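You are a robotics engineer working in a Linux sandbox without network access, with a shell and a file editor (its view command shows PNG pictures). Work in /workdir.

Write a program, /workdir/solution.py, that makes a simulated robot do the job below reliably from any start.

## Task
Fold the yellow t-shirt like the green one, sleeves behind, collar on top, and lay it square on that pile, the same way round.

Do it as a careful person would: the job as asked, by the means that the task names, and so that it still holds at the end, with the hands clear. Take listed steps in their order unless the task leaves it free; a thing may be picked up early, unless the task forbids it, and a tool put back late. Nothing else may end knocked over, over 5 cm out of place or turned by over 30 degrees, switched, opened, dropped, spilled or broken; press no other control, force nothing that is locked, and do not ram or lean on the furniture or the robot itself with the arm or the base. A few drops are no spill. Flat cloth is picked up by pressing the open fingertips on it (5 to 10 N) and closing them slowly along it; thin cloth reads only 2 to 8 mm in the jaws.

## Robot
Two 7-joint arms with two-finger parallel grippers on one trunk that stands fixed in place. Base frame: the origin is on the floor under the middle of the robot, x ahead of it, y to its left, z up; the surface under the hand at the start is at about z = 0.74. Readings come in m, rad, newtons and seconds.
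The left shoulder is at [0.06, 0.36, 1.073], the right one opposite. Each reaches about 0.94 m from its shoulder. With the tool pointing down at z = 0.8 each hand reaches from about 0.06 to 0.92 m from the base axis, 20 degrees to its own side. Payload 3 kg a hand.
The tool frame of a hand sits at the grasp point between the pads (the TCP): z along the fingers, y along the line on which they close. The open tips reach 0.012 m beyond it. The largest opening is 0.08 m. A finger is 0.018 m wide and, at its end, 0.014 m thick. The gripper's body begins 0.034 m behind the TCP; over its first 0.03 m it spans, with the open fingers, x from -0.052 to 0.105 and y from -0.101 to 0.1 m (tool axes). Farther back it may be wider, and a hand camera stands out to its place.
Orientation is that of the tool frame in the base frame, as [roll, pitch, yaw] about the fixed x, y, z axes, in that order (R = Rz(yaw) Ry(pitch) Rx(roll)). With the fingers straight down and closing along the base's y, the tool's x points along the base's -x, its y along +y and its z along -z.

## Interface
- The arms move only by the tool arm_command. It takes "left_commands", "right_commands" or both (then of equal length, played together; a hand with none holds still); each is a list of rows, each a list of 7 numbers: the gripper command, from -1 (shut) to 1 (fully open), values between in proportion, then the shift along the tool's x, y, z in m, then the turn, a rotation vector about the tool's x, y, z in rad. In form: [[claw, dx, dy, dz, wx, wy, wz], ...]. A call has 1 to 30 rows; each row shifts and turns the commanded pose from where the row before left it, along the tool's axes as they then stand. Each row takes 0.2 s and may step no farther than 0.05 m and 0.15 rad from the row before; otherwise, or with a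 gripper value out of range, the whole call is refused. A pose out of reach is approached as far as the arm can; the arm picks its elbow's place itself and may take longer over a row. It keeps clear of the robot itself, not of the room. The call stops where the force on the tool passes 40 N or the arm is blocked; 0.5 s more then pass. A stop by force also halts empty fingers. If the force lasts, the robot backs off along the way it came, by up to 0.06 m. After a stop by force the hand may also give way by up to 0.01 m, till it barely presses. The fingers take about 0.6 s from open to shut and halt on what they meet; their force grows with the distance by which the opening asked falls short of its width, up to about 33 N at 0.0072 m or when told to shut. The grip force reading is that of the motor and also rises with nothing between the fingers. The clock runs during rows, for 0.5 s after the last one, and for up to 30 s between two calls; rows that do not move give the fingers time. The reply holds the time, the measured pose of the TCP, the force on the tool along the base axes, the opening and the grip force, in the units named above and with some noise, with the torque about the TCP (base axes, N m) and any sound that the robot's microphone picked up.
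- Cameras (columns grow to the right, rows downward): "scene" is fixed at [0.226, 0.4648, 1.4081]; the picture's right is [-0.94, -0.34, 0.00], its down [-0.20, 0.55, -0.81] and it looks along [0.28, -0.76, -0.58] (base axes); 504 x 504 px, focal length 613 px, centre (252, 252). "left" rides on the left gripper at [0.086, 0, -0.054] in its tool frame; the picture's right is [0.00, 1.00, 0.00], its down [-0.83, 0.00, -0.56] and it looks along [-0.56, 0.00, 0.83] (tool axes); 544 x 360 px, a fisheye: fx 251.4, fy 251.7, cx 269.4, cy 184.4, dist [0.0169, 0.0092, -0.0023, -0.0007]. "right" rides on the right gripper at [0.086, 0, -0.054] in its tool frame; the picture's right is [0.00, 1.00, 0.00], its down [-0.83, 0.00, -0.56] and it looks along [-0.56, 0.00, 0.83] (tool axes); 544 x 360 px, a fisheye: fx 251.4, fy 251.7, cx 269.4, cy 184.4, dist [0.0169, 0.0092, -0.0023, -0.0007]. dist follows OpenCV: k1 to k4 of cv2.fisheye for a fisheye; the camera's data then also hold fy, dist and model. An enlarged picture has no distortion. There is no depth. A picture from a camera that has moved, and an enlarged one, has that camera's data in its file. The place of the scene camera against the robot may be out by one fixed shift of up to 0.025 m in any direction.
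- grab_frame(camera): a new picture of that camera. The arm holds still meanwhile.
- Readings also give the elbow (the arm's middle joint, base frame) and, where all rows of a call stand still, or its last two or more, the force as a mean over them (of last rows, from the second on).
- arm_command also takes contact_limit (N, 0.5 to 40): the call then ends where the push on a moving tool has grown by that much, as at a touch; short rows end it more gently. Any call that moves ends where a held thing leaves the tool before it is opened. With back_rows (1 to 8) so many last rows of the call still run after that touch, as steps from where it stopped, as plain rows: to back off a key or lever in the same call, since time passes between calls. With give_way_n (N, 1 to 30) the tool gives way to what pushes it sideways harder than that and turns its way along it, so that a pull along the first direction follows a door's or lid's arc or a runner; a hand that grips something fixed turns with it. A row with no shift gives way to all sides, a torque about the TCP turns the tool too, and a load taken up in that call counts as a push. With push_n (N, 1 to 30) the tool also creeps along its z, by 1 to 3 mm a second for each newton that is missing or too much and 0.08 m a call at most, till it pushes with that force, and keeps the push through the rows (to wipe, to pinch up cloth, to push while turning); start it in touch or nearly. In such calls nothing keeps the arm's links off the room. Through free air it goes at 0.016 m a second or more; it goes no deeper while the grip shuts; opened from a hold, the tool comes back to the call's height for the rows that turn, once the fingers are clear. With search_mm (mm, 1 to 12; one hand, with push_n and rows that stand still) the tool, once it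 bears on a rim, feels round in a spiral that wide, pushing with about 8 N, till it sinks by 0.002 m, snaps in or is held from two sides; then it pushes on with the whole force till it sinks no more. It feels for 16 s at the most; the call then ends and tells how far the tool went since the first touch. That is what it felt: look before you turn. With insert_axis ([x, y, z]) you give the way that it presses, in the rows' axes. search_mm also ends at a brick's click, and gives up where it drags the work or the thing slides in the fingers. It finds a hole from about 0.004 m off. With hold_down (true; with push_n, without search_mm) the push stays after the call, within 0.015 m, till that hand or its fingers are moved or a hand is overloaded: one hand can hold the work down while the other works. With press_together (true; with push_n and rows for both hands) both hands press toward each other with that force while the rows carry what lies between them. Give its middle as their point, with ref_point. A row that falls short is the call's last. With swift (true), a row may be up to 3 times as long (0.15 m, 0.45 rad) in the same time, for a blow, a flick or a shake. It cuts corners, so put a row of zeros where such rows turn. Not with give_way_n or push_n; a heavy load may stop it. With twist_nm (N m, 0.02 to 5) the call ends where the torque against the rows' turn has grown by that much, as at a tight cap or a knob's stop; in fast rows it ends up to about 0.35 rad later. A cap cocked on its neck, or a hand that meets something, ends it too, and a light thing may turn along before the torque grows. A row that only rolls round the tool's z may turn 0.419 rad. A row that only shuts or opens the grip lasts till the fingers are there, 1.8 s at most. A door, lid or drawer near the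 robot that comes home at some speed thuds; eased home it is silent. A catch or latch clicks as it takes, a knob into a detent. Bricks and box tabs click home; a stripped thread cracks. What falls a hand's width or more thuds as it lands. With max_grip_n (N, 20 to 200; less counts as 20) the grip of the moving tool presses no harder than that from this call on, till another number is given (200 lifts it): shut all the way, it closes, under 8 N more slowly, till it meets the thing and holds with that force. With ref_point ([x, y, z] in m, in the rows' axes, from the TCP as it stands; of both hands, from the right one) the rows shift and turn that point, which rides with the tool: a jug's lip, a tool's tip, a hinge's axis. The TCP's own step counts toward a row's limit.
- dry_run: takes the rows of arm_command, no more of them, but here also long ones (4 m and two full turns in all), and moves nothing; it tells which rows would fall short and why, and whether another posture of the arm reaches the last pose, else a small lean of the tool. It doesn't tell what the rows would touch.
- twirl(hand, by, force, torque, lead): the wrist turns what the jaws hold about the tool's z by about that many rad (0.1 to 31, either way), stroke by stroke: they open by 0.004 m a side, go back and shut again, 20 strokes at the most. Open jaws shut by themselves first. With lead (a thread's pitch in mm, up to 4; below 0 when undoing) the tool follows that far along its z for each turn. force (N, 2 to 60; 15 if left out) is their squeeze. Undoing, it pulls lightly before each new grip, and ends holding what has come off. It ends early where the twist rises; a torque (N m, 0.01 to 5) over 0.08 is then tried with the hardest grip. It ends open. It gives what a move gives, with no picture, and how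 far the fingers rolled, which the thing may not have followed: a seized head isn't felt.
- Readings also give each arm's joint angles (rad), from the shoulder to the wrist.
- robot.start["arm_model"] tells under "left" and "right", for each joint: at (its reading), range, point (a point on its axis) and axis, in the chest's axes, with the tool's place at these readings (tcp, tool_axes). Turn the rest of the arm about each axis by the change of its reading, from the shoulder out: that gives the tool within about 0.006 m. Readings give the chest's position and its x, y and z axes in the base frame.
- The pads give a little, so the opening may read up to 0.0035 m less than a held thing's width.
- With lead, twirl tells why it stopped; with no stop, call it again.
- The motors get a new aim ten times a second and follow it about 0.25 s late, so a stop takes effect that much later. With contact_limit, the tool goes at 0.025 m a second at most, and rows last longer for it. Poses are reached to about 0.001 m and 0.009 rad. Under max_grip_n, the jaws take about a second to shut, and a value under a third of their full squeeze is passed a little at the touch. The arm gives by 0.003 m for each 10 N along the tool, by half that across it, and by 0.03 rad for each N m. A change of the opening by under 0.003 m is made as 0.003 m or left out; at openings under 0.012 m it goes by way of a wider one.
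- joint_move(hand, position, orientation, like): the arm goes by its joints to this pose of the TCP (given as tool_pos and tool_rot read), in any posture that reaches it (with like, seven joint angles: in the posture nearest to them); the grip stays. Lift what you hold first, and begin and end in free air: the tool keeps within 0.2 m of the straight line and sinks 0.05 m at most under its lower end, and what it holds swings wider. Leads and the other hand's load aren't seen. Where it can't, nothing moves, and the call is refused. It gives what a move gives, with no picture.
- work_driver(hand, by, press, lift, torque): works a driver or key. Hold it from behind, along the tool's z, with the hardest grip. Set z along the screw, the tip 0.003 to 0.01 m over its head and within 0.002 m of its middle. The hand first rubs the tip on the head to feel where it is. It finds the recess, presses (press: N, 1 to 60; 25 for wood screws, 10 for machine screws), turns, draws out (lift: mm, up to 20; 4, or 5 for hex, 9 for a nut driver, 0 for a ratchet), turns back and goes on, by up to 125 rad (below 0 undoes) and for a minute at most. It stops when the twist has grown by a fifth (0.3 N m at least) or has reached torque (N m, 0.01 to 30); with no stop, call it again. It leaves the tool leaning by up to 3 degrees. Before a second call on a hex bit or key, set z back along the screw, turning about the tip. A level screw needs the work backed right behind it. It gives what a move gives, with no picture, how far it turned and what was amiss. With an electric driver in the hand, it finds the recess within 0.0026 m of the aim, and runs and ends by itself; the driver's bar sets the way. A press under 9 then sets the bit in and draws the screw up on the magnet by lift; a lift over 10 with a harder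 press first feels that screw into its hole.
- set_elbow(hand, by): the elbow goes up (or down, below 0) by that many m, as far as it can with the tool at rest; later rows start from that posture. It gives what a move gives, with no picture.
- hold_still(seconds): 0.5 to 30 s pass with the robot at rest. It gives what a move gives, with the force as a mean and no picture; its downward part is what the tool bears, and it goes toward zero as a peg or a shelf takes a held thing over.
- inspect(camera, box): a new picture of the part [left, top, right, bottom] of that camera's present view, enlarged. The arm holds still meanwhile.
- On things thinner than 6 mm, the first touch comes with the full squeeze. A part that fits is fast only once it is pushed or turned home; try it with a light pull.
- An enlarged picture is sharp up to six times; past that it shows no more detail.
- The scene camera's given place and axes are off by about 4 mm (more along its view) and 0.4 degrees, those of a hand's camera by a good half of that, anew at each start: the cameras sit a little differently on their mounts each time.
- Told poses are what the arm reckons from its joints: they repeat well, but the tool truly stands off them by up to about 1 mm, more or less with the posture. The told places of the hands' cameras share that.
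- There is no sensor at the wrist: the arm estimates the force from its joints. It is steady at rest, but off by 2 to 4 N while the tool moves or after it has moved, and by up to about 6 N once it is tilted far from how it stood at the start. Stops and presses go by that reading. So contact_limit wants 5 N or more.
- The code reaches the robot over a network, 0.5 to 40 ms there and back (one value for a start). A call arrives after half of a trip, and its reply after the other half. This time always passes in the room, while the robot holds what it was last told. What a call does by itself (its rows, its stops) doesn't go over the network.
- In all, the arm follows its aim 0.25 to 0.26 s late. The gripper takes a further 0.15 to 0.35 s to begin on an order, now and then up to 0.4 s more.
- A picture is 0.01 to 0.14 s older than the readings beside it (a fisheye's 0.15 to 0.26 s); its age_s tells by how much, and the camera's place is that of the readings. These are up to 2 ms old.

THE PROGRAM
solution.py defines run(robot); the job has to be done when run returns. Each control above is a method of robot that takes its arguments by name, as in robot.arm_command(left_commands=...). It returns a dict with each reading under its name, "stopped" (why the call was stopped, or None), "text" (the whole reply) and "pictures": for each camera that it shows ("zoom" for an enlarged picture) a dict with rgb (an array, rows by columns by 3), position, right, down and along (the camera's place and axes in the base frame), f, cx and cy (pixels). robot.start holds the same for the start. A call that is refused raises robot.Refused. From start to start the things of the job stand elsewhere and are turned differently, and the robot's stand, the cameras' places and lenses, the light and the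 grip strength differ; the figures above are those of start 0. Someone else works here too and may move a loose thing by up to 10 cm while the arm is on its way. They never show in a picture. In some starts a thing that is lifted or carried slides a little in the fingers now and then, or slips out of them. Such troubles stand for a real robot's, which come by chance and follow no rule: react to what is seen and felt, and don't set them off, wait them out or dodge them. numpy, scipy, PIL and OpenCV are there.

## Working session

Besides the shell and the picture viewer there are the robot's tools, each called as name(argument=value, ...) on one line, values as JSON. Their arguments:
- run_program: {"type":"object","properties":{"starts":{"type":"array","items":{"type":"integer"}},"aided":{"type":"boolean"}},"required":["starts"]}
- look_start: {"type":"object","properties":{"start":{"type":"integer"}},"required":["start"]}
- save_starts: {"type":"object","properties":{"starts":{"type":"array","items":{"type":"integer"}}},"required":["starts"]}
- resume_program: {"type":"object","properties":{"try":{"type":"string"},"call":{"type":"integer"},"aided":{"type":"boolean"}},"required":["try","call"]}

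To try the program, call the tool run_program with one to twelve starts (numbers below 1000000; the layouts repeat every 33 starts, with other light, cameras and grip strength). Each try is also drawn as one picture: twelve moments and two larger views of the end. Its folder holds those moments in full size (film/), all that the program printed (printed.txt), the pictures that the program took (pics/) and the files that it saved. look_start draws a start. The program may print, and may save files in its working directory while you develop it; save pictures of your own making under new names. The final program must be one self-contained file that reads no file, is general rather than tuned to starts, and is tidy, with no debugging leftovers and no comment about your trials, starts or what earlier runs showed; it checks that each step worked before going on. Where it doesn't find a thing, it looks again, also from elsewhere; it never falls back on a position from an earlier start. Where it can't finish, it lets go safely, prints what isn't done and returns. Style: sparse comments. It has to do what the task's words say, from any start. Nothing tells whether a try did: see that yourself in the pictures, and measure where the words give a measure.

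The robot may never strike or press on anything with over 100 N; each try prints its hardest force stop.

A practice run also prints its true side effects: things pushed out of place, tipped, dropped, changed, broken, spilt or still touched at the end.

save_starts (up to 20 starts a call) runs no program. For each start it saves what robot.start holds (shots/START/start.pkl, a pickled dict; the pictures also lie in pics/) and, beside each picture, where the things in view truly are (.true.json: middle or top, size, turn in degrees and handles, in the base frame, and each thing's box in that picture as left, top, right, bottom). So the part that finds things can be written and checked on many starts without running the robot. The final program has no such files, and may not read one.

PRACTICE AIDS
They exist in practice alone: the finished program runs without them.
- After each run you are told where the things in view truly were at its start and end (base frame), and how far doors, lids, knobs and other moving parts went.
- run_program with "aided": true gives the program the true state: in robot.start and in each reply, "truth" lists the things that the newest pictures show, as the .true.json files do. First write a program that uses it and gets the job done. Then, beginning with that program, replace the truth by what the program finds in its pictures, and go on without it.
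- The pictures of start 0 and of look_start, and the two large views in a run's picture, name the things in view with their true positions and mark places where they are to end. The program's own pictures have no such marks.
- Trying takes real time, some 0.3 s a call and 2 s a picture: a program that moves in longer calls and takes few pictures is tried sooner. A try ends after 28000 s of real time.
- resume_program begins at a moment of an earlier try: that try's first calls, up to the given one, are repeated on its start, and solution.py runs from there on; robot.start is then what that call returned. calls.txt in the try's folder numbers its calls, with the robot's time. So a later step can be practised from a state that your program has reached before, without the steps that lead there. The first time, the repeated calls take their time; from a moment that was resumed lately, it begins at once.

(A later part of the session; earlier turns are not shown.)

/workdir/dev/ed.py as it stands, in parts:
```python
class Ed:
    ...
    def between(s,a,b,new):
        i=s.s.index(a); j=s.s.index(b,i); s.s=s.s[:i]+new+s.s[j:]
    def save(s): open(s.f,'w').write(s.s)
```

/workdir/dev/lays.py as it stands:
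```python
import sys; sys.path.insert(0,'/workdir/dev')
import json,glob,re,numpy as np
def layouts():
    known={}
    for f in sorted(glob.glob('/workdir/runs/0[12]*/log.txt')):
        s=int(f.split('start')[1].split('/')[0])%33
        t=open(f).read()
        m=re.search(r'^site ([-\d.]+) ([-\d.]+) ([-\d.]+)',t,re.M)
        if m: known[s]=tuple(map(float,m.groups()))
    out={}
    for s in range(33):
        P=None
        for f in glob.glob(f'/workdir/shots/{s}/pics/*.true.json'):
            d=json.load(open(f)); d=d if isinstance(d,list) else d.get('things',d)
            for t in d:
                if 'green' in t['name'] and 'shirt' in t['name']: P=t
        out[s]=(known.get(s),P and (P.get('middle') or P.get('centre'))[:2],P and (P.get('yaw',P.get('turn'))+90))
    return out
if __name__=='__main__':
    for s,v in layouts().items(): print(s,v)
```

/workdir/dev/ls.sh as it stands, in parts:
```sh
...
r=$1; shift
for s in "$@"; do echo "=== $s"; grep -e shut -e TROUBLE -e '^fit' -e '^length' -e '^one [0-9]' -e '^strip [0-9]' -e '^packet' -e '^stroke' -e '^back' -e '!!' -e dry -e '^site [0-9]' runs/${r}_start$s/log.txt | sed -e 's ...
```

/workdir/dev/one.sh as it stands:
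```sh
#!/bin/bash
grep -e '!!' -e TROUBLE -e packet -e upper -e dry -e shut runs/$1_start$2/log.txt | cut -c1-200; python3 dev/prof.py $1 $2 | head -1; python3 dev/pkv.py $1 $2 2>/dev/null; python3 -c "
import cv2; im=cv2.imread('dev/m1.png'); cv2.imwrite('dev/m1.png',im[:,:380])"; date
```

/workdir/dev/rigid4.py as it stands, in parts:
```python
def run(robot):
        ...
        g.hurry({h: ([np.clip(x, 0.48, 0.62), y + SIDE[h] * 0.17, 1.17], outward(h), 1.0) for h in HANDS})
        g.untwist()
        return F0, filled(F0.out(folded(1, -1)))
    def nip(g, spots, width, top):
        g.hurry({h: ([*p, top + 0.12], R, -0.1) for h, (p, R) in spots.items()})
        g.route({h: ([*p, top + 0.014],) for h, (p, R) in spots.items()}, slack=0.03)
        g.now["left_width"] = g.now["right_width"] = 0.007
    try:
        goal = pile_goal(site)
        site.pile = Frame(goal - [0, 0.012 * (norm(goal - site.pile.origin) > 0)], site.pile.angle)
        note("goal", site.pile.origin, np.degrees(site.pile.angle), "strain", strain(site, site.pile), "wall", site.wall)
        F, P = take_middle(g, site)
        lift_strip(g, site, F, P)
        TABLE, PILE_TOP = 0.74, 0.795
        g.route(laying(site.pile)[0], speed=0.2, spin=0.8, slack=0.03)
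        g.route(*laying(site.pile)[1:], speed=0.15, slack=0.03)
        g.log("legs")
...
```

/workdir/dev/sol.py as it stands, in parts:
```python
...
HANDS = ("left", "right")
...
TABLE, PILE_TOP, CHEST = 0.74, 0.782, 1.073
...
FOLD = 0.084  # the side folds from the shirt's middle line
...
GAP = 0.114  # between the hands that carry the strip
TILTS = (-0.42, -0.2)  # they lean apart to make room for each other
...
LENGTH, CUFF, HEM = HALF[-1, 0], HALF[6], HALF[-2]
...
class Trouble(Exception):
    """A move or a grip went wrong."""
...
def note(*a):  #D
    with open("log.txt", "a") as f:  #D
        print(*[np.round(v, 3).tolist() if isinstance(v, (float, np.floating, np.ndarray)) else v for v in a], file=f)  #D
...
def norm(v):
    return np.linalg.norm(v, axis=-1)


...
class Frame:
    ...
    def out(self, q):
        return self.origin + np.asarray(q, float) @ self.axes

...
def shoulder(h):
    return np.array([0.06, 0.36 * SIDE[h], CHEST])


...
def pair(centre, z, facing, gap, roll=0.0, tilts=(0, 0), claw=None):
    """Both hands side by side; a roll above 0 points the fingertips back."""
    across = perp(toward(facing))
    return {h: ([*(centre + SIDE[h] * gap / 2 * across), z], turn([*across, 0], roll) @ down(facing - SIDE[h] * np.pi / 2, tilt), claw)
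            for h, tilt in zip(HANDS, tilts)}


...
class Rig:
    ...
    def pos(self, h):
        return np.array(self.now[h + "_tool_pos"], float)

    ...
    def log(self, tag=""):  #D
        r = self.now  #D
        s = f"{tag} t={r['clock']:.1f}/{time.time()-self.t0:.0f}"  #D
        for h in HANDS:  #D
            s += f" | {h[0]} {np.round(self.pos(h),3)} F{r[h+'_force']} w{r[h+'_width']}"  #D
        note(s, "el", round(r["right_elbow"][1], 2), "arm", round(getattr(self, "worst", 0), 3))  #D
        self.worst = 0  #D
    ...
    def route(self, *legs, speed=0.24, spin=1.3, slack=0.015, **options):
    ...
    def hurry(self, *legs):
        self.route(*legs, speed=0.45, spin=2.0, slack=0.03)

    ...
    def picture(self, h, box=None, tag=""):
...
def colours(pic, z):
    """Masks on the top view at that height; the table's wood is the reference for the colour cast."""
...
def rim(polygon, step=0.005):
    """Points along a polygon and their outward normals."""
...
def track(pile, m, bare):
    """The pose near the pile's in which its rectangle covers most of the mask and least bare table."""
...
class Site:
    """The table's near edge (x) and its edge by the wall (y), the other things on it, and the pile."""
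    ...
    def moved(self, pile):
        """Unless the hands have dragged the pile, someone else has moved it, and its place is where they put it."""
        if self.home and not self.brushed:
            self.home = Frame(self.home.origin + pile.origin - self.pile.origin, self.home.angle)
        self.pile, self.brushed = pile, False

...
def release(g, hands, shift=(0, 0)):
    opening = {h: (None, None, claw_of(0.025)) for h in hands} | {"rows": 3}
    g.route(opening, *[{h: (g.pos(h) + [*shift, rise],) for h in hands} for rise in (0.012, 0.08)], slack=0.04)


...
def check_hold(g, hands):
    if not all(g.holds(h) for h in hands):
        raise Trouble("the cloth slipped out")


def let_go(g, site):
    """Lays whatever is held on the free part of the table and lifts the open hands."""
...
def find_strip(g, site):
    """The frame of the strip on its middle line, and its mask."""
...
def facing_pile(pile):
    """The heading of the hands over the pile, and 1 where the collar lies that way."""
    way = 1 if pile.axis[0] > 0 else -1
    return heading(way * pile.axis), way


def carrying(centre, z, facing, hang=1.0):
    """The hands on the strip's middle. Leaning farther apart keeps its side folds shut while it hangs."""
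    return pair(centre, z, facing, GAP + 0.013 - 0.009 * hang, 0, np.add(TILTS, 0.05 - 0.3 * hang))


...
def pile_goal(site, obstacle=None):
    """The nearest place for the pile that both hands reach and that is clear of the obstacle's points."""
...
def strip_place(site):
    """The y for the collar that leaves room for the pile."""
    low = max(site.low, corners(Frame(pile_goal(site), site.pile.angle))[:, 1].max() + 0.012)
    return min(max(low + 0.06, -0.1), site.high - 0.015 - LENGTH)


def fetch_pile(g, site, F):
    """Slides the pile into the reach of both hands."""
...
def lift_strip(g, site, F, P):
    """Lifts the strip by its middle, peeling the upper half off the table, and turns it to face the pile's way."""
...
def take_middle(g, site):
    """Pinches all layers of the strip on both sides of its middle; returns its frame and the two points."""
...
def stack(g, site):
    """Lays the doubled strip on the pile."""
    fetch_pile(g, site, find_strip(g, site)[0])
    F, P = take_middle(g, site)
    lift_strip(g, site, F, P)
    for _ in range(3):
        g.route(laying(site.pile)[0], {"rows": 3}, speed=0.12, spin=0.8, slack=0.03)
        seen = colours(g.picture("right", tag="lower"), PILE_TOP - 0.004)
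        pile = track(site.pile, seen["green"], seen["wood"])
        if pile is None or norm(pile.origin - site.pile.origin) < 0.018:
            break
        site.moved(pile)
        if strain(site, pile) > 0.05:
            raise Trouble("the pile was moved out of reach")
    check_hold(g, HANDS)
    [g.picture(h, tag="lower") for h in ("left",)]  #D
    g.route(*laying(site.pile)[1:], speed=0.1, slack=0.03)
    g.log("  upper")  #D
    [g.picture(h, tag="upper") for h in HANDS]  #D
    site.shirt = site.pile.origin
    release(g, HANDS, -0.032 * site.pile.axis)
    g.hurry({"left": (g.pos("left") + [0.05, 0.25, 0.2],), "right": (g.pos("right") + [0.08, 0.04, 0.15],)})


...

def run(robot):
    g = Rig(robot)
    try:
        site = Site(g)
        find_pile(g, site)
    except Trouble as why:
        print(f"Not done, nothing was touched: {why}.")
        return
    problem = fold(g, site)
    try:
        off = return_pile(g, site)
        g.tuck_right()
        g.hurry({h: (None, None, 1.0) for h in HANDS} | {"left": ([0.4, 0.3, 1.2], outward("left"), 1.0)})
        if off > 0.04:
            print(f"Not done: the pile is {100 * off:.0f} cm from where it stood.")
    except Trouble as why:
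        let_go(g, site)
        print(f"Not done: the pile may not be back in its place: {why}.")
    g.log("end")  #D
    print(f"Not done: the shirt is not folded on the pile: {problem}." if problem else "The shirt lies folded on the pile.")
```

```bash
cd /workdir && cat > dev/p17.py <<'E'
from dev.ed import Ed
e=Ed()
e.between('def carrying(','def pile_goal','''def carrying(centre, z, facing, extra=0.0, stretch=0.004):
    """The hands on the strip's middle. Leaning farther apart keeps its side folds shut while it hangs."""
    return pair(centre, z, facing, GAP + stretch, 0, np.subtract(TILTS, extra))


def laying(pile):
    """Legs that hang the doubled strip beyond the pile's collar end and draw it over the pile."""
    way = [(0.15, 0.262, 0.25), (0.145, 0.215, 0.25), (0.11, 0.198, 0.25), (-0.018, 0.074, 0.25),
           (-0.068, 0.04, 0.04, 0.01), (-0.09, 0.03, -0.05, 0.013)]
    return [carrying(pile.out([s, 0]), PILE_TOP + height, facing_pile(pile)[0], *hold) for s, height, *hold in way]


def strain(site, pile):
    """By how much the hands would be short of reach or of room at a pile in that place."""
    legs = laying(pile)
    left, right = (np.array([leg[h][0] for leg in legs]) for h in HANDS)
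    wrist = right - [0.2 * leg["right"][1][:, 2] for leg in legs]
    far = norm(left[:, :2] - shoulder("left")[:2]) - 0.825 - 0.35 * (left[:, 2] - PILE_TOP)
    return max(0, far.max()) + max(0, site.wall + 0.16 - wrist[:, 1].min()) + 0.5 * max(0, 0.36 - right[:, 0].min())


''')
e.rep('''    release(g, HANDS, -0.032 * site.pile.axis)
    g.hurry({"left": (g.pos("left") + [0.05, 0.25, 0.2],), "right": (g.pos("right") + [0.08, 0.04, 0.15],)})
''','''    try:
        release(g, HANDS, -0.032 * site.pile.axis)
        g.hurry({"left": (g.pos("left") + [0.05, 0.25, 0.2],), "right": (g.pos("right") + [0.08, 0.04, 0.15],)})
    except Trouble:
        note("TROUBLE withdrawing")  #D
        let_go(g, site)
''')
e.save()
E
python3 -m dev.p17 && python3 - <<'E'
s=open('/workdir/dev/x2.py').read()
i=s.index('EXTRA,'); j=s.index('def run(')
open('/workdir/dev/x2.py','w').write(s[:i]+'\n\n'+s[j:])
E
cat dev/sol.py dev/am.py dev/x2.py > solution.py; cat dev/t12.py | head -30; grep -n 'def ' dev/fake.py
```

```text
import sys; sys.path.insert(0,'/workdir/dev')
import sol; from sol import *
from lays import layouts
sol.note=lambda *a:None
class G:
    def possible(s,*a): return True
class S: pass
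for s,(k,P,yaw) in layouts().items():
    if not k or s not in (0,1,3,8,9,13,14,15,18,22,26,28,31,32): continue
    site=S(); site.edge,site.wall,site.high=k; site.pile=Frame(P,np.radians(yaw)); site.low=corners(Frame(P,np.radians(yaw)))[:,1].max()+0.012
    print(s,k,round(site.low,2))
    for name,kept in (('sh near',np.array([[0.06,0.137],[0.06,-0.137]])),('hem near',np.array([[0.423,-0.14],[0.423,0.14]]))):
        for front in (True,False):
            sol.note=lambda *a:print('    ',name,front,[np.round(np.array(v,float),2).tolist() for v in a[1:]])
            plan_lay(G(),site,np.array([[0.45,0.05],[0.63,-0.15]]),kept,front)
7:    def __init__(s,start,pics):
10:    def _set(s,st,q):
12:    def arm_command(s,swift=False,**kw):
28:    def joint_move(s,hand,position,orientation,like):
30:    def dry_run(s,**kw): return {'text':'ok'}
31:    def _pic(s,name,suffix):
36:    def grab_frame(s,camera):
39:    def inspect(s,camera,box): return s._pic('zoom','_'+camera[0]+'z')
40:    def hold_still(s,seconds): return s.st
```

resume_program(try="033_start106", call=165)

```text
start 106: the program ran to its end; ended at 266 s after 33 calls; force stops 0; side effects: tee pile was pushed out of place; picture: runs/039_start106/film.png
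truly, at the start (base frame, m): yellow t-shirt middle [0.542, -0.11, 0.77], its own corners (two of the hem, then the upper outer ends) [[0.513, -0.087, 0.741], [0.542, -0.036, 0.742], [0.511, -0.064, 0.763], [0.574, -0.121, 0.741]], the middle of its top edge [0.595, -0.061, 0.743], 21% lying open; folded green t-shirt middle [0.539, -0.424, 0.771], turned -71.0 degrees; folded blue t-shirt middle [0.547, -0.414, 0.75], turned -74.0 degrees
truly, at the end (base frame, m): yellow t-shirt middle [0.501, -0.314, 0.799], its own corners (two of the hem, then the upper outer ends) [[0.56, -0.231, 0.783], [0.548, -0.323, 0.787], [0.545, -0.265, 0.793], [0.576, -0.307, 0.798]], the middle of its top edge [0.608, -0.273, 0.783], 27% lying open; folded green t-shirt middle [0.511, -0.306, 0.771], turned -66.0 degrees
```

```bash
cd /workdir && bash dev/one.sh 039 106
```

```text
  shut t=237.0/198 | l [0.594 0.142 0.76 ] F[-0.2, -1.0, 4.9] w0.0069 | r [0.48  0.144 0.759] F[1.0, 2.5, 6.0] w0.0073 el -0.12 arm -0.218
  upper t=251.1/467 | l [ 0.407 -0.287  0.812] F[0.9, -0.1, -0.2] w0.0063 | r [ 0.46  -0.401  0.812] F[-1.7, 2.8, 0.4] w0.0069 el -0.31 arm -0.489
packet edges [[-0.009, 0.011], [0.001, 0.005]] size [0.002, 0.006] sticking 0.009 bare/green 0.0 0.0
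106 ang   25 L [81 83 87 95 96 95] R [ 88  89  99 100  93  86] W [169 172 186 195 189 181] rect [227. 197.] fill 0.872 rot 2.3 [0.161, 0.159, 0.161, 0.167, 0.17]
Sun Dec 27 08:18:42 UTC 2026
```

View /workdir/dev/m1.png

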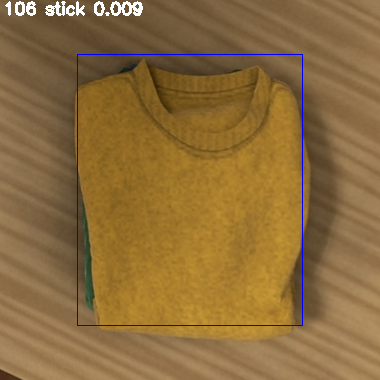

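```bash
cd /workdir && python3 - <<'E'
import sys; sys.path.insert(0,'/workdir')
from dev.ed import Ed
e=Ed()
e.rep('''(0.15, 0.262, 0.25), (0.145, 0.215, 0.25), (0.11, 0.198, 0.25), (-0.018, 0.074, 0.25),
           (-0.068, 0.04, 0.04, 0.01), (-0.09, 0.03, -0.05, 0.013)]''','''(0.15, 0.262, 0.25), (0.147, 0.215, 0.25), (0.113, 0.198, 0.25), (-0.014, 0.074, 0.25),
           (-0.064, 0.04, 0.04, 0.01), (-0.086, 0.03, -0.05, 0.013)]''')
e.save()
E
cat > dev/t13.py <<'E'
import sys,time; sys.path.insert(0,'/workdir/dev')
import sol; from sol import *
from lays import layouts
sol.note=lambda *a:None
for s,(k,P,yaw) in layouts().items():
    if not k: continue
    site=Site.__new__(Site); site.edge,site.wall,site.high=k; site.pile=Frame(P,np.radians(yaw))
    t=time.time(); goal=pile_goal(site); y=strip_place(site)
    F=Frame([max(0.44, site.edge + 0.03) + FOLD + 0.005, y], np.pi / 2)
    obstacle = F.out(rim(np.array([[-0.045, 0.1], [LENGTH, 0.1], [LENGTH, -0.1], [-0.045, -0.1]]))[0])
    g2=pile_goal(site,obstacle)
    print(s,k,np.round(P,2),round(yaw),'shift',(goal-P).round(3),'with strip',(g2-P).round(3),'strain %.3f'%strain(site,Frame(g2,site.pile.angle)),'strip y %.3f'%y,'%.1fs'%(time.time()-t))
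E
python3 dev/t13.py
```

```text
0 (0.238, -0.536, 0.456) [ 0.42 -0.33] -6 shift [0.045 0.12 ] with strip [0.045 0.12 ] strain 0.000 strip y -0.031 0.5s
1 (0.428, -0.624, 0.372) [ 0.64 -0.44] 34 shift [-0.03   0.105] with strip [-0.03   0.105] strain 0.000 strip y -0.100 0.3s
2 (0.286, -0.632, 0.364) [ 0.49 -0.42] -16 shift [0.    0.135] with strip [0.    0.135] strain 0.000 strip y -0.093 0.5s
3 (0.236, -0.53, 0.462) [ 0.52 -0.32] 19 shift [0.    0.105] with strip [0.    0.105] strain 0.000 strip y -0.021 0.4s
4 (0.338, -0.53, 0.46) [ 0.53 -0.33] 3 shift [0.    0.105] with strip [0.    0.105] strain 0.000 strip y -0.051 0.5s
5 (0.288, -0.534, 0.456) [ 0.57 -0.32] 16 shift [0.   0.09] with strip [0.   0.09] strain 0.000 strip y -0.032 0.5s
6 (0.338, -0.518, 0.476) [ 0.52 -0.36] 11 shift [0.    0.165] with strip [0.    0.165] strain 0.000 strip y -0.012 0.4s
7 (0.288, -0.582, 0.416) [ 0.54 -0.42] 19 shift [0.   0.15] with strip [0.   0.15] strain 0.000 strip y -0.075 0.4s
8 (0.436, -0.534, 0.46) [ 0.6  -0.38] -11 shift [0.   0.18] with strip [0.   0.18] strain 0.000 strip y -0.011 0.5s
9 (0.288, -0.58, 0.41) [ 0.54 -0.36] -27 shift [0.03  0.135] with strip [-0.075  0.12 ] strain 0.015 strip y -0.041 0.5s
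10 (0.238, -0.524, 0.46) [ 0.52 -0.33] -14 shift [0.   0.15] with strip [-0.015  0.15 ] strain 0.000 strip y 0.009 0.5s
11 (0.338, -0.532, 0.468) [ 0.54 -0.35] 11 shift [0.    0.135] with strip [0.    0.135] strain 0.000 strip y -0.026 0.4s
12 (0.338, -0.53, 0.464) [ 0.56 -0.37] -3 shift [0.   0.15] with strip [0.   0.15] strain 0.000 strip y -0.044 0.5s
14 (0.428, -0.532, 0.46) [ 0.71 -0.36] -22 shift [-0.09  0.18] with strip [-0.105  0.165] strain 0.013 strip y 0.009 0.5s
17 (0.236, -0.58, 0.418) [ 0.45 -0.42] -16 shift [0.015 0.195] with strip [0.015 0.195] strain 0.000 strip y -0.033 0.5s
18 (0.522, -0.612, 0.394) [ 0.75 -0.38] -10 shift [-0.09   0.225] with strip [-0.09   0.135] strain 0.050 strip y -0.057 0.5s
22 (0.238, -0.58, 0.41) [ 0.42 -0.38] -17 shift [0.045 0.15 ] with strip [0.045 0.15 ] strain 0.000 strip y -0.041 0.5s
25 (0.336, -0.538, 0.454) [ 0.52 -0.38] -6 shift [0.   0.18] with strip [0.   0.18] strain 0.000 strip y -0.026 0.5s
26 (0.282, -0.624, 0.362) [ 0.46 -0.44] 7 shift [0.    0.135] with strip [0.    0.135] strain 0.000 strip y -0.100 0.5s
32 (0.382, -0.612, 0.368) [ 0.59 -0.46] 23 shift [-0.015  0.15 ] with strip [-0.015  0.15 ] strain 0.000 strip y -0.100 0.4s
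```

```bash
cd /workdir && cat > dev/p18.py <<'E'
from dev.ed import Ed
e=Ed()
e.between('def carrying(','    left, right = (np.array([leg[h][0] for leg in legs])','''def carrying(centre, z, facing, splay=0.0, stretch=0.004):
    """The hands on the strip's middle, leaning farther apart by `splay`."""
    return pair(centre, z, facing, GAP + stretch, 0, np.subtract(TILTS, splay))


def laying(pile, splay=SPLAY):
    """Legs that hang the doubled strip beyond the pile's collar end and draw it over the pile."""
    way = [(0.15, 0.262, splay), (0.147, 0.215, splay), (0.113, 0.198, splay), (-0.014, 0.074, splay),
           (-0.064, 0.04, 0.15 * splay, 0.01), (-0.086, 0.03, -0.05, 0.013)]
    return [carrying(pile.out([s, 0]), PILE_TOP + height, facing_pile(pile)[0], *hold) for s, height, *hold in way]


def strain(site, pile, splay=SPLAY):
    """By how much the hands would be short of reach or of room at a pile in that place."""
    legs = laying(pile, splay)
''')
e.rep('''LAYERS = 0.0028''','''SPLAY = 0.25  # leaning farther keeps the side folds of the hanging strip shut
LAYERS = 0.0028''')
e.rep('''    if strain(site, site.pile) > 0.05:
        raise Trouble("the pile could not''','''    if strain(site, site.pile, 0) > 0.05:
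        raise Trouble("the pile could not''')
e.between('def stack(g, site):','    g.log("  upper")','''def room_to_lay(site):
    """The legs of the laying, with as much splay as the wall leaves room for."""
    least = strain(site, site.pile, 0)
    return laying(site.pile, next(s for s in (SPLAY, SPLAY / 2, 0) if strain(site, site.pile, s) < least + 0.016))


def stack(g, site):
    """Lays the doubled strip on the pile."""
    fetch_pile(g, site, find_strip(g, site)[0])
    F, P = take_middle(g, site)
    lift_strip(g, site, F, P)
    for _ in range(3):
        g.route(room_to_lay(site)[0], {"rows": 3}, speed=0.12, spin=0.8, slack=0.03)
        seen = colours(g.picture("right", tag="lower"), PILE_TOP - 0.004)
        pile = track(site.pile, seen["green"], seen["wood"])
        if pile is None or norm(pile.origin - site.pile.origin) < 0.018:
            break
        site.moved(pile)
        if strain(site, pile, 0) > 0.05:
            raise Trouble("the pile was moved out of reach")
    check_hold(g, HANDS)
    g.route(*room_to_lay(site)[1:], speed=0.1, slack=0.03)
''')
e.save()
E
python3 -m dev.p18 && python3 - <<'E'
s=open('/workdir/dev/rigid4.py').read()
s=s.replace('laying(site.pile)[','room_to_lay(site)[').replace('goal = pile_goal(site)','goal = pile_goal(site, F0.out(rim(np.array([[-0.045, 0.1], [LENGTH, 0.1], [LENGTH, -0.1], [-0.045, -0.1]]))[0]))')
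open('/workdir/dev/rigid4.py','w').write(s)
E
cat dev/sol.py dev/rigid4.py > solution.py; python3 -c "import ast;ast.parse(open('solution.py').read())"
```

```text
(no output)
```

run_program(starts=[0,1,4,6,9,10,14,17,18,22], aided=true)

```text
start 0: the program ran to its end; ended at 34 s after 32 calls; force stops 0; side effects: none; picture: runs/040_start0/film.png
truly, at the start (base frame, m): yellow t-shirt middle [0.416, -0.048, 0.77], its own corners (two of the hem, then the upper outer ends) [[0.382, -0.034, 0.741], [0.395, 0.023, 0.742], [0.374, -0.013, 0.763], [0.45, -0.05, 0.741]], the middle of its top edge [0.454, 0.013, 0.743], 21% lying open; folded green t-shirt middle [0.417, -0.329, 0.771], turned -96.0 degrees; folded blue t-shirt middle [0.427, -0.332, 0.75], turned -99.0 degrees
truly, at the end (base frame, m): yellow t-shirt middle [0.416, -0.048, 0.77], its own corners (two of the hem, then the upper outer ends) [[0.382, -0.034, 0.741], [0.395, 0.023, 0.742], [0.374, -0.013, 0.763], [0.45, -0.05, 0.741]], the middle of its top edge [0.454, 0.013, 0.743], 21% lying open; folded green t-shirt middle [0.417, -0.329, 0.771], turned -96.0 degrees; folded blue t-shirt middle [0.427, -0.332, 0.75], turned -99.0 degrees

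start 1: the program ran to its end; ended at 29 s after 28 calls; force stops 0; side effects: none; picture: runs/040_start1/film.png
truly, at the start (base frame, m): yellow t-shirt middle [0.687, -0.162, 0.77], its own corners (two of the hem, then the upper outer ends) [[0.651, -0.166, 0.741], [0.635, -0.11, 0.742], [0.634, -0.151, 0.763], [0.718, -0.148, 0.741]], the middle of its top edge [0.691, -0.09, 0.743], 21% lying open; folded green t-shirt middle [0.641, -0.439, 0.771], turned -56.0 degrees; folded blue t-shirt middle [0.645, -0.434, 0.75], turned -58.0 degrees
truly, at the end (base frame, m): yellow t-shirt middle [0.687, -0.162, 0.77], its own corners (two of the hem, then the upper outer ends) [[0.651, -0.166, 0.741], [0.635, -0.11, 0.742], [0.634, -0.151, 0.763], [0.718, -0.148, 0.741]], the middle of its top edge [0.691, -0.09, 0.743], 21% lying open; folded green t-shirt middle [0.641, -0.439, 0.771], turned -56.0 degrees; folded blue t-shirt middle [0.645, -0.434, 0.75], turned -58.0 degrees

start 4: the program ran to its end; ended at 35 s after 31 calls; force stops 0; side effects: none; picture: runs/040_start4/film.png
truly, at the start (base frame, m): yellow t-shirt middle [0.592, -0.043, 0.77], its own corners (two of the hem, then the upper outer ends) [[0.556, -0.036, 0.741], [0.558, 0.023, 0.742], [0.544, -0.017, 0.763], [0.626, -0.038, 0.741]], the middle of its top edge [0.617, 0.025, 0.743], 21% lying open; folded green t-shirt middle [0.534, -0.328, 0.771], turned -87.0 degrees; folded blue t-shirt middle [0.545, -0.323, 0.75], turned -90.0 degrees
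truly, at the end (base frame, m): yellow t-shirt middle [0.592, -0.043, 0.77], its own corners (two of the hem, then the upper outer ends) [[0.556, -0.036, 0.741], [0.558, 0.023, 0.742], [0.544, -0.017, 0.763], [0.626, -0.038, 0.741]], the middle of its top edge [0.617, 0.025, 0.743], 21% lying open; folded green t-shirt middle [0.534, -0.328, 0.771], turned -87.0 degrees; folded blue t-shirt middle [0.545, -0.323, 0.75], turned -90.0 degrees

start 6: the program ran to its end; ended at 34 s after 31 calls; force stops 0; side effects: none; picture: runs/040_start6/film.png
truly, at the start (base frame, m): yellow t-shirt middle [0.543, -0.094, 0.77], its own corners (two of the hem, then the upper outer ends) [[0.508, -0.083, 0.741], [0.516, -0.025, 0.742], [0.498, -0.063, 0.763], [0.577, -0.093, 0.741]], the middle of its top edge [0.575, -0.029, 0.743], 21% lying open; folded green t-shirt middle [0.519, -0.364, 0.771], turned -79.0 degrees; folded blue t-shirt middle [0.53, -0.352, 0.75], turned -82.0 degrees; scrap tray middle [0.768, 0.525, 0.751], turned -90.0 degrees
truly, at the end (base frame, m): yellow t-shirt middle [0.543, -0.094, 0.77], its own corners (two of the hem, then the upper outer ends) [[0.508, -0.083, 0.741], [0.516, -0.025, 0.742], [0.498, -0.063, 0.763], [0.577, -0.093, 0.741]], the middle of its top edge [0.575, -0.029, 0.743], 21% lying open; folded green t-shirt middle [0.519, -0.364, 0.771], turned -79.0 degrees; folded blue t-shirt middle [0.53, -0.352, 0.75], turned -82.0 degrees

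start 9: the program ran to its end; ended at 34 s after 33 calls; force stops 0; side effects: none; picture: runs/040_start9/film.png
truly, at the start (base frame, m): yellow t-shirt middle [0.53, -0.094, 0.77], its own corners (two of the hem, then the upper outer ends) [[0.495, -0.084, 0.741], [0.502, -0.025, 0.742], [0.485, -0.063, 0.763], [0.565, -0.092, 0.741]], the middle of its top edge [0.561, -0.029, 0.743], 21% lying open; folded green t-shirt middle [0.543, -0.357, 0.771], turned -117.0 degrees; folded blue t-shirt middle [0.552, -0.353, 0.75], turned -119.0 degrees
truly, at the end (base frame, m): yellow t-shirt middle [0.53, -0.094, 0.77], its own corners (two of the hem, then the upper outer ends) [[0.495, -0.084, 0.741], [0.502, -0.025, 0.742], [0.485, -0.063, 0.763], [0.565, -0.092, 0.741]], the middle of its top edge [0.561, -0.029, 0.743], 21% lying open; folded green t-shirt middle [0.543, -0.357, 0.771], turned -117.0 degrees; folded blue t-shirt middle [0.552, -0.353, 0.75], turned -119.0 degrees

start 10: the program ran to its end; ended at 33 s after 32 calls; force stops 0; side effects: none; picture: runs/040_start10/film.png
truly, at the start (base frame, m): yellow t-shirt middle [0.477, -0.075, 0.77], its own corners (two of the hem, then the upper outer ends) [[0.441, -0.075, 0.741], [0.431, -0.018, 0.742], [0.425, -0.059, 0.763], [0.51, -0.064, 0.741]], the middle of its top edge [0.489, -0.004, 0.743], 21% lying open; folded green t-shirt middle [0.52, -0.327, 0.771], turned -104.0 degrees; folded blue t-shirt middle [0.53, -0.328, 0.75], turned -107.0 degrees
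truly, at the end (base frame, m): yellow t-shirt middle [0.477, -0.075, 0.77], its own corners (two of the hem, then the upper outer ends) [[0.441, -0.075, 0.741], [0.431, -0.018, 0.742], [0.425, -0.059, 0.763], [0.51, -0.064, 0.741]], the middle of its top edge [0.489, -0.004, 0.743], 21% lying open; folded green t-shirt middle [0.52, -0.327, 0.771], turned -104.0 degrees; folded blue t-shirt middle [0.53, -0.328, 0.75], turned -107.0 degrees

start 14: the program ran to its end; ended at 32 s after 29 calls; force stops 0; side effects: none; picture: runs/040_start14/film.png
truly, at the start (base frame, m): yellow t-shirt middle [0.574, -0.051, 0.77], its own corners (two of the hem, then the upper outer ends) [[0.547, -0.026, 0.741], [0.579, 0.023, 0.742], [0.547, -0.004, 0.763], [0.605, -0.065, 0.741]], the middle of its top edge [0.63, -0.006, 0.743], 21% lying open; folded green t-shirt middle [0.712, -0.358, 0.771], turned -112.0 degrees; folded blue t-shirt middle [0.721, -0.354, 0.75], turned -114.0 degrees
truly, at the end (base frame, m): yellow t-shirt middle [0.574, -0.051, 0.77], its own corners (two of the hem, then the upper outer ends) [[0.547, -0.026, 0.741], [0.579, 0.023, 0.742], [0.547, -0.004, 0.763], [0.605, -0.065, 0.741]], the middle of its top edge [0.63, -0.006, 0.743], 21% lying open; folded green t-shirt middle [0.712, -0.358, 0.771], turned -112.0 degrees; folded blue t-shirt middle [0.721, -0.354, 0.75], turned -114.0 degrees

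start 17: the program ran to its end; ended at 37 s after 33 calls; force stops 0; side effects: none; picture: runs/040_start17/film.png
truly, at the start (base frame, m): yellow t-shirt middle [0.454, -0.143, 0.77], its own corners (two of the hem, then the upper outer ends) [[0.418, -0.137, 0.741], [0.418, -0.078, 0.742], [0.405, -0.118, 0.763], [0.488, -0.138, 0.741]], the middle of its top edge [0.478, -0.075, 0.743], 21% lying open; folded green t-shirt middle [0.446, -0.42, 0.771], turned -106.0 degrees; folded blue t-shirt middle [0.456, -0.419, 0.75], turned -108.0 degrees
truly, at the end (base frame, m): yellow t-shirt middle [0.454, -0.143, 0.769], its own corners (two of the hem, then the upper outer ends) [[0.418, -0.137, 0.742], [0.418, -0.078, 0.742], [0.405, -0.117, 0.763], [0.488, -0.138, 0.741]], the middle of its top edge [0.478, -0.075, 0.742], 21% lying open; folded green t-shirt middle [0.446, -0.42, 0.771], turned -106.0 degrees; folded blue t-shirt middle [0.456, -0.419, 0.75], turned -108.0 degrees

start 18: the program ran to its end; ended at 48 s after 43 calls; force stops 0; side effects: none; picture: runs/040_start18/film.png
truly, at the start (base frame, m): yellow t-shirt middle [0.766, -0.124, 0.77], its own corners (two of the hem, then the upper outer ends) [[0.734, -0.106, 0.741], [0.754, -0.051, 0.742], [0.729, -0.084, 0.763], [0.799, -0.13, 0.741]], the middle of its top edge [0.811, -0.067, 0.743], 21% lying open; folded green t-shirt middle [0.75, -0.384, 0.771], turned -100.0 degrees; folded blue t-shirt middle [0.76, -0.387, 0.75], turned -102.0 degrees
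truly, at the end (base frame, m): yellow t-shirt middle [0.766, -0.124, 0.77], its own corners (two of the hem, then the upper outer ends) [[0.734, -0.106, 0.741], [0.754, -0.051, 0.742], [0.729, -0.084, 0.763], [0.799, -0.13, 0.741]], the middle of its top edge [0.811, -0.067, 0.743], 21% lying open

start 22: the program ran to its end; ended at 32 s after 32 calls; force stops 0; side effects: none; picture: runs/040_start22/film.png
truly, at the start (base frame, m): yellow t-shirt middle [0.479, -0.147, 0.77], its own corners (two of the hem, then the upper outer ends) [[0.443, -0.139, 0.741], [0.447, -0.08, 0.742], [0.432, -0.119, 0.763], [0.513, -0.143, 0.741]], the middle of its top edge [0.506, -0.08, 0.743], 21% lying open; folded green t-shirt middle [0.421, -0.379, 0.771], turned -107.0 degrees; folded blue t-shirt middle [0.431, -0.377, 0.75], turned -109.0 degrees
truly, at the end (base frame, m): yellow t-shirt middle [0.479, -0.147, 0.77], its own corners (two of the hem, then the upper outer ends) [[0.443, -0.139, 0.741], [0.447, -0.08, 0.742], [0.432, -0.119, 0.763], [0.513, -0.143, 0.741]], the middle of its top edge [0.506, -0.08, 0.743], 21% lying open; folded green t-shirt middle [0.421, -0.379, 0.771], turned -107.0 degrees; folded blue t-shirt middle [0.431, -0.377, 0.75], turned -109.0 degrees
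```

```bash
cd /workdir; for s in 0 1 4 6 9 10 14 17 18 22; do echo "== $s"; grep -e '^goal' -e TROUBLE -e '!!' -e dry -e swivel -e '^legs' -e '^end' runs/040_start$s/log.txt | sed -e 's/ F\[[^]]*\]//g' -e 's/ w0\.[0-9]*//g' | cut -c1-200; done
```

```text
== 0
goal [0.452, -0.222] -4.881 strain 0.0 wall -0.54
legs t=26.3/35 | l [ 0.372 -0.151  0.824] | r [ 0.36  -0.277  0.825] el -0.35 arm -0.485
   swivel 0.004 1 0.036 [0.398, -0.239, -0.157, 2.913, 0.134, 0.737, -1.321]
   swivel 0.01 1 0.047 [0.162, -0.374, 0.103, 2.915, 0.213, 0.855, -1.367]
end t=34.3/42 | l [0.391 0.101 1.105] | r [ 0.407 -0.235  1.055] el -0.37 arm -0.512
== 1
goal [0.615, -0.358] 35.737 strain 0.014 wall -0.64
legs t=25.4/34 | l [ 0.51  -0.357  0.823] | r [ 0.581 -0.459  0.826] el -0.32 arm -0.55
end t=29.5/38 | l [ 0.533 -0.126  1.103] | r [ 0.635 -0.439  1.054] el -0.34 arm -0.582
== 4
goal [0.536, -0.233] 3.667 strain 0.0 wall -0.54
legs t=27.4/31 | l [ 0.446 -0.175  0.826] | r [ 0.455 -0.302  0.824] el -0.31 arm -0.469
   swivel 0.022 1 0.039 [0.473, -0.105, -0.342, 2.829, 0.295, 0.414, -1.775]
end t=35.4/38 | l [0.462 0.073 1.107] | r [ 0.502 -0.265  1.055] el -0.38 arm -0.497
== 6
goal [0.523, -0.234] 11.711 strain 0.008 wall -0.532
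legs t=26.9/35 | l [ 0.425 -0.19   0.826] | r [ 0.451 -0.313  0.825] el -0.32 arm -0.454
   swivel 0.01 2 0.05 [0.143, -0.113, -0.044, 2.829, 0.325, 0.459, -1.972]
end t=34.0/42 | l [0.442 0.054 1.105] | r [ 0.499 -0.28   1.055] el -0.36 arm -0.501
== 9
goal [0.472, -0.251] -25.797 strain 0.02 wall -0.588
legs t=24.4/34 | l [ 0.422 -0.159  0.825] | r [ 0.367 -0.271  0.824] el -0.35 arm -0.54
   swivel 0.019 1 0.055 [0.709, -0.248, -0.435, 2.918, -0.017, 0.644, -0.796]
   swivel 0.023 1 0.062 [0.417, -0.363, -0.117, 2.92, 0.079, 0.756, -0.855]
end t=33.6/43 | l [0.444 0.104 1.105] | r [ 0.419 -0.219  1.053] el -0.41 arm -0.536
== 10
goal [0.522, -0.206] -12.678 strain 0.003 wall -0.538
legs t=27.2/39 | l [ 0.451 -0.126  0.826] | r [ 0.424 -0.248  0.825] el -0.31 arm -0.475
   swivel 0.03 1 0.049 [0.487, -0.161, -0.138, 2.915, 0.332, 0.318, -1.307]
end t=33.0/54 | l [0.473 0.132 1.105] | r [ 0.473 -0.201  1.055] el -0.37 arm -0.487
== 14
goal [0.606, -0.205] -20.14 strain 0.016 wall -0.538
legs t=28.2/40 | l [ 0.547 -0.118  0.823] | r [ 0.502 -0.235  0.827] el -0.28 arm -0.474
end t=32.2/46 | l [0.567 0.143 1.103] | r [ 0.552 -0.186  1.056] el -0.36 arm -0.477
== 17
goal [0.465, -0.252] -14.326 strain 0.002 wall -0.588
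legs t=28.0/35 | l [ 0.397 -0.169  0.825] | r [ 0.367 -0.292  0.825] el -0.36 arm -0.526
   swivel 0.009 1 0.046 [0.667, -0.265, -0.497, 2.916, -0.021, 0.707, -1.082]
   swivel 0.016 1 0.057 [0.377, -0.382, -0.18, 2.922, 0.072, 0.815, -1.138]
end t=36.5/51 | l [0.415 0.088 1.105] | r [ 0.415 -0.245  1.054] el -0.41 arm -0.549
== 18
goal [0.661, -0.259] -8.196 strain 0.053 wall -0.634
   dry left hand would fall short: row 13 (row 13: the arm is stretched; short by 0.016 m and 0.017 rad; no clear posture reaches the last pose from here)
   dry left hand would fall short: row 1, 2 (row 1: the arm is stretched; short by 0.018 m and 0.017 rad; another posture of the arm reaches the last pose)
   !! [array([ 0.585, -0.184,  0.825]), array([ 0.567, -0.31 ,  0.825])] ['left hand out of reach, approached as far as the arm can: row 1 (row 1: the arm is stretched; short by 0.018 m and 0.017 rad)
TROUBLE a pose was out of reach
   dry left hand would fall short: row 2, 3, 4, 5, 6, 7 (row 2: joint 2 at its end (1 is at the shoulder); short by 0.002 m and 0.175 rad; no clear posture reaches the last pose from here)
   dry left hand would fall short: row 1, 2, 3, 4, 5 (row 1: joint 2 at its end (1 is at the shoulder); short by 0.005 m and 0.175 rad; no clear posture reaches the last pose from here)
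   dry left hand would fall short: row 1, 2, 3 (row 1: joint 2 at its end (1 is at the shoulder); short by 0.006 m and 0.14 rad; no clear posture reaches the last pose from here)
   dry left hand would fall short: row 1, 2, 3, 4, 5 (row 1: joint 2 at its end (1 is at the shoulder); short by 0.001 m and 0.209 rad; another posture of the arm reaches the last pose)
   !! [array([0.5 , 0.22, 1.12])] ['left hand out of reach, approached as far as the arm can: row 1 (row 1: joint 2 at its end (1 is at the shoulder); short by 0.001 m and 0.209 rad)']
   dry left hand would fall short: row 1, 2, 3, 4, 5, 6, 7, 8, 9, 10, 11, 12, 13, 14, 15, 16, 17, 18, 19, 20 (row 1: joint 2 at its end (1 is at the shoulder); short by 0.001 m and 0.227 rad; another 
   !! [array([0.5 , 0.22, 1.12])] ['left hand out of reach, approached as far as the arm can: row 1 (row 1: joint 2 at its end (1 is at the shoulder); short by 0.001 m and 0.227 rad)']
end t=48.4/53 | l [0.45 0.25 1.2 ] | r [ 0.33 -0.3   1.15] el -0.35 arm -0.487
== 22
goal [0.469, -0.256] -15.204 strain 0.011 wall -0.586
legs t=24.0/32 | l [ 0.401 -0.174  0.825] | r [ 0.369 -0.295  0.826] el -0.36 arm -0.528
   swivel 0.011 1 0.044 [0.658, -0.271, -0.501, 2.915, -0.017, 0.709, -1.082]
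   swivel 0.015 1 0.055 [0.372, -0.382, -0.188, 2.92, 0.066, 0.815, -1.133]
end t=31.8/42 | l [0.419 0.084 1.105] | r [ 0.418 -0.247  1.056] el -0.41 arm -0.546
```

```bash
cd /workdir && for s in 108 101 111; do echo "== $s"; grep -e '^fit' -e near -e shut -e '^length' -e hold runs/033_start$s/log.txt | sed -e 's/ el .*//' -e 's/ | r \[ 0.33 .*//' -e 's/ hem .* area/ area/' -e 's/bare.*//' | cut -c1-150 | grep -B3 -A1 'w0.0$' ; done; ls runs/033_start108/*flat_lz* | tr '\n' ' '; cat dev/sv.py | head -20
```

```text
== 108
  shut* t=96.7/920 | l [0.547 0.256 0.755] F[-3.5, -0.7, 6.1] w0.0023 | r [0.428 0.048 0.754] F[-0.1, -2.0, 6.1] w0.0034
fit top 0.449 [0.799, 0.034] 163.126 area 0.121 
  near t=121.8/1052 | l [ 0.618 -0.141  0.766] F[-2.0, -0.5, 2.8] w0.042
  shut* t=126.1/1080 | l [ 0.618 -0.141  0.755] F[-2.7, -0.3, 5.2] w0.0
fit top 0.449 [0.795, 0.027] 161.194 area 0.122 
--
  shut* t=227.3/1743 | l [0.554 0.041 0.755] F[-0.7, -0.1, 7.1] w0.0005
fit top 0.292 [0.547, 0.103] -9.035 area 0.059 
  near t=238.0/1768 | l [ 0.66  -0.04   0.764] F[-2.2, 0.1, 1.1] w0.042
  shut* t=239.7/1773 | l [ 0.66 -0.04  0.76] F[-2.1, -0.5, 1.2] w0.0
fit top 0.282 [0.546, 0.107] -10.522 area 0.059 
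== 101
== 111
runs/033_start108/v007_flat_lz.pkl runs/033_start108/v017_flat_lz.pkl runs/033_start108/v021_flat_lz.pkl runs/033_start108/v025_flat_lz.pkl runs/033_start108/v035_flat_lz.pkl runs/033_start108/v039_flat_lz.pkl runs/033_start108/v043_flat_lz.pkl runs/033_start108/v053_flat_lz.pkl runs/033_start108/v059_flat_lz.pkl runs/033_start108/v063_flat_lz.pkl runs/033_start108/v067_flat_lz.pkl runs/033_start108/v071_flat_lz.pkl """ortho montage of the two-hand views of runs: sv.py cols width run[:lo-hi]..."""
from dev.tools import *
import sys
cols,w=int(sys.argv[1]),int(sys.argv[2])
ims=[];lab=[]
for r in sys.argv[3:]:
    lo,hi=0,999
    if ':' in r: r,p=r.split(':'); lo,hi=map(int,p.split('-'))
    for f in sorted(glob.glob(f'runs/{r}/v*_rz.pkl')):
        n=int(f.split('/')[-1][1:4]); tag=f.split('_')[-2]
        if not lo<=n<=hi or tag in('pile',) or (tag=='trail' and 'T' not in sys.argv[0]+__import__('os').environ.get('T','')): continue
        p=load(f); im=ortho(p,0.25,0.95,-0.25,0.45,0.7/w,z=0.745)
        ims.append(im[:w,:w,::-1].copy()); lab.append(r.split('start')[1]+' '+str(n)+' '+tag)
cv2.imwrite('dev/m1.png',mont(ims,cols,w,lab))
```

```bash
cd /workdir && sed -e 's/ el .*//' -e 's/ | r \[ 0.33 .*//' runs/033_start108/log.txt | grep -v -e swing -e neck -e '^flat' | sed -n 20,62p | cut -c1-170; python3 -m dev.sv 5 330 033_start108:15-72 101 2>/dev/null || python3 -m dev.sv 5 330 033_start108:15-72
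```

```text
   impossible left hand would fall short: row 9, 10 (row 9: joint 1 at its end (1 is at the shoulder); short by 0.052 m and 0.087 rad; another posture of the arm reaches 
  plan 0.065 [[0.812, 0.052], [0.656, -0.135]] 0.376 140.0 True
  near t=89.6/843 | l [0.547 0.256 0.755] F[-1.8, -0.4, 5.0] w0.0356 | r [0.427 0.049 0.754] F[-0.7, -1.7, 4.2] w0.0358
  shut* t=96.7/920 | l [0.547 0.256 0.755] F[-3.5, -0.7, 6.1] w0.0023 | r [0.428 0.048 0.754] F[-0.1, -2.0, 6.1] w0.0034
  hung t=101.5/975 | l [0.558 0.313 1.205] F[-2.2, -0.2, 1.7] w0.0022 | r [0.399 0.128 1.202] F[0.3, -2.1, -3.9] w0.0031
  laid t=105.8/1014 | l [0.804 0.059 0.762] F[-1.5, 0.0, 1.0] w0.0022 | r [ 0.646 -0.131  0.762] F[0.3, -0.7, -2.5] w0.003
   untwist left [0.051, -0.068, 0.152, 1.895, 0.009, 1.309, -1.368]
   untwist right [0.353, 0.099, 0.122, 1.691, -0.009, 1.346, -1.098]
fit top 0.449 [0.799, 0.034] 163.126 hem 0.312 160.617 off [-0.014, -0.037] area 0.121 bare/stray [146.0, 2.0] front True smooth True
  near t=121.8/1052 | l [ 0.618 -0.141  0.766] F[-2.0, -0.5, 2.8] w0.042
  shut* t=126.1/1080 | l [ 0.618 -0.141  0.755] F[-2.7, -0.3, 5.2] w0.0
fit top 0.449 [0.795, 0.027] 161.194 hem 0.323 160.626 off [-0.014, -0.03] area 0.122 bare/stray [139.0, 4.0] front True smooth True
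  near t=137.9/1112 | l [0.798 0.058 0.766] F[-0.6, 0.1, 0.9] w0.042
  shut* t=147.2/1168 | l [0.8   0.057 0.756] F[-0.5, -0.1, 5.8] w0.0022
length 0.429
  near t=162.3/1284 | l [ 0.55  -0.058  0.754] F[-1.8, -1.4, 3.2] w0.0422
  shut* t=165.0/1306 | l [ 0.55  -0.058  0.754] F[-3.3, -0.6, 6.8] w0.0042
length 0.375
  near t=181.2/1400 | l [ 0.487 -0.009  0.756] F[-4.9, 1.5, 9.6] w0.0418
  shut t=184.2/1425 | l [ 0.488 -0.008  0.757] F[-1.2, -0.3, 10.8] w0.007
length 0.402
  near t=196.2/1539 | l [0.481 0.35  0.776] F[-1.2, -0.6, 2.4] w0.0064 | r [ 0.415 -0.031  0.754] F[0.2, 0.2, 1.2] w0.0416
  shut* t=203.3/1612 | l [0.481 0.35  0.776] F[-1.2, -0.6, 2.4] w0.0064 | r [ 0.415 -0.03   0.754] F[0.8, -2.4, 6.0] w0.0034
  hung t=206.6/1649 | l [0.47  0.297 1.12 ] F[-0.7, -0.8, 1.1] w0.0064 | r [ 0.47  -0.096  1.117] F[-0.2, 0.9, -2.9] w0.0031
  laid t=210.2/1681 | l [0.728 0.298 0.762] F[-1.1, -1.9, 4.8] w0.0066 | r [ 0.727 -0.096  0.763] F[-1.1, -2.1, -0.5] w0.0031
fit top 0.284 [0.545, 0.104] -9.358 hem -0.039 146.414 off [-0.41, 0.091] area 0.059 bare/stray [825.0, 56.0] front False smooth False
  near t=220.8/1711 | l [0.553 0.041 0.765] F[-2.1, 0.9, 1.3] w0.042
  shut* t=227.3/1743 | l [0.554 0.041 0.755] F[-0.7, -0.1, 7.1] w0.0005
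fit top 0.292 [0.547, 0.103] -9.035 hem 0.01 5.708 off [-0.262, 0.045] area 0.059 bare/stray [825.0, 53.0] front False smooth False
  near t=238.0/1768 | l [ 0.66  -0.04   0.764] F[-2.2, 0.1, 1.1] w0.042
  shut* t=239.7/1773 | l [ 0.66 -0.04  0.76] F[-2.1, -0.5, 1.2] w0.0
fit top 0.282 [0.546, 0.107] -10.522 hem 0.018 5.412 off [-0.259, 0.041] area 0.059 bare/stray [818.0, 57.0] front False smooth False
  near t=252.2/1794 | l [ 0.725 -0.084  0.765] F[-0.2, -0.7, 0.7] w0.0416
  shut* t=263.7/1898 | l [ 0.727 -0.086  0.757] F[-2.0, 1.0, 5.7] w0.0048
length 0.417
  near t=278.6/2008 | l [ 0.547 -0.048  0.755] F[-0.6, 0.2, 4.0] w0.0418
  shut* t=281.5/2039 | l [ 0.548 -0.049  0.755] F[-1.3, -0.1, 5.5] w0.0054
length 0.356
  near t=298.4/2176 | l [0.539 0.014 0.756] F[-2.3, -0.6, 6.5] w0.0422
  shut t=305.6/2229 | l [0.54  0.015 0.756] F[-1.6, -0.8, 7.6] w0.0088
length 0.41
  near t=316.7/2356 | l [0.481 0.354 0.778] F[-1.0, 0.2, 2.7] w0.0035 | r [ 0.488 -0.041  0.756] F[-2.1, -2.6, 4.6] w0.0419
  shut t=319.9/2383 | l [0.481 0.354 0.778] F[-1.0, 0.1, 2.7] w0.0036 | r [ 0.489 -0.04   0.756] F[2.3, -1.2, 6.6] w0.0037
```

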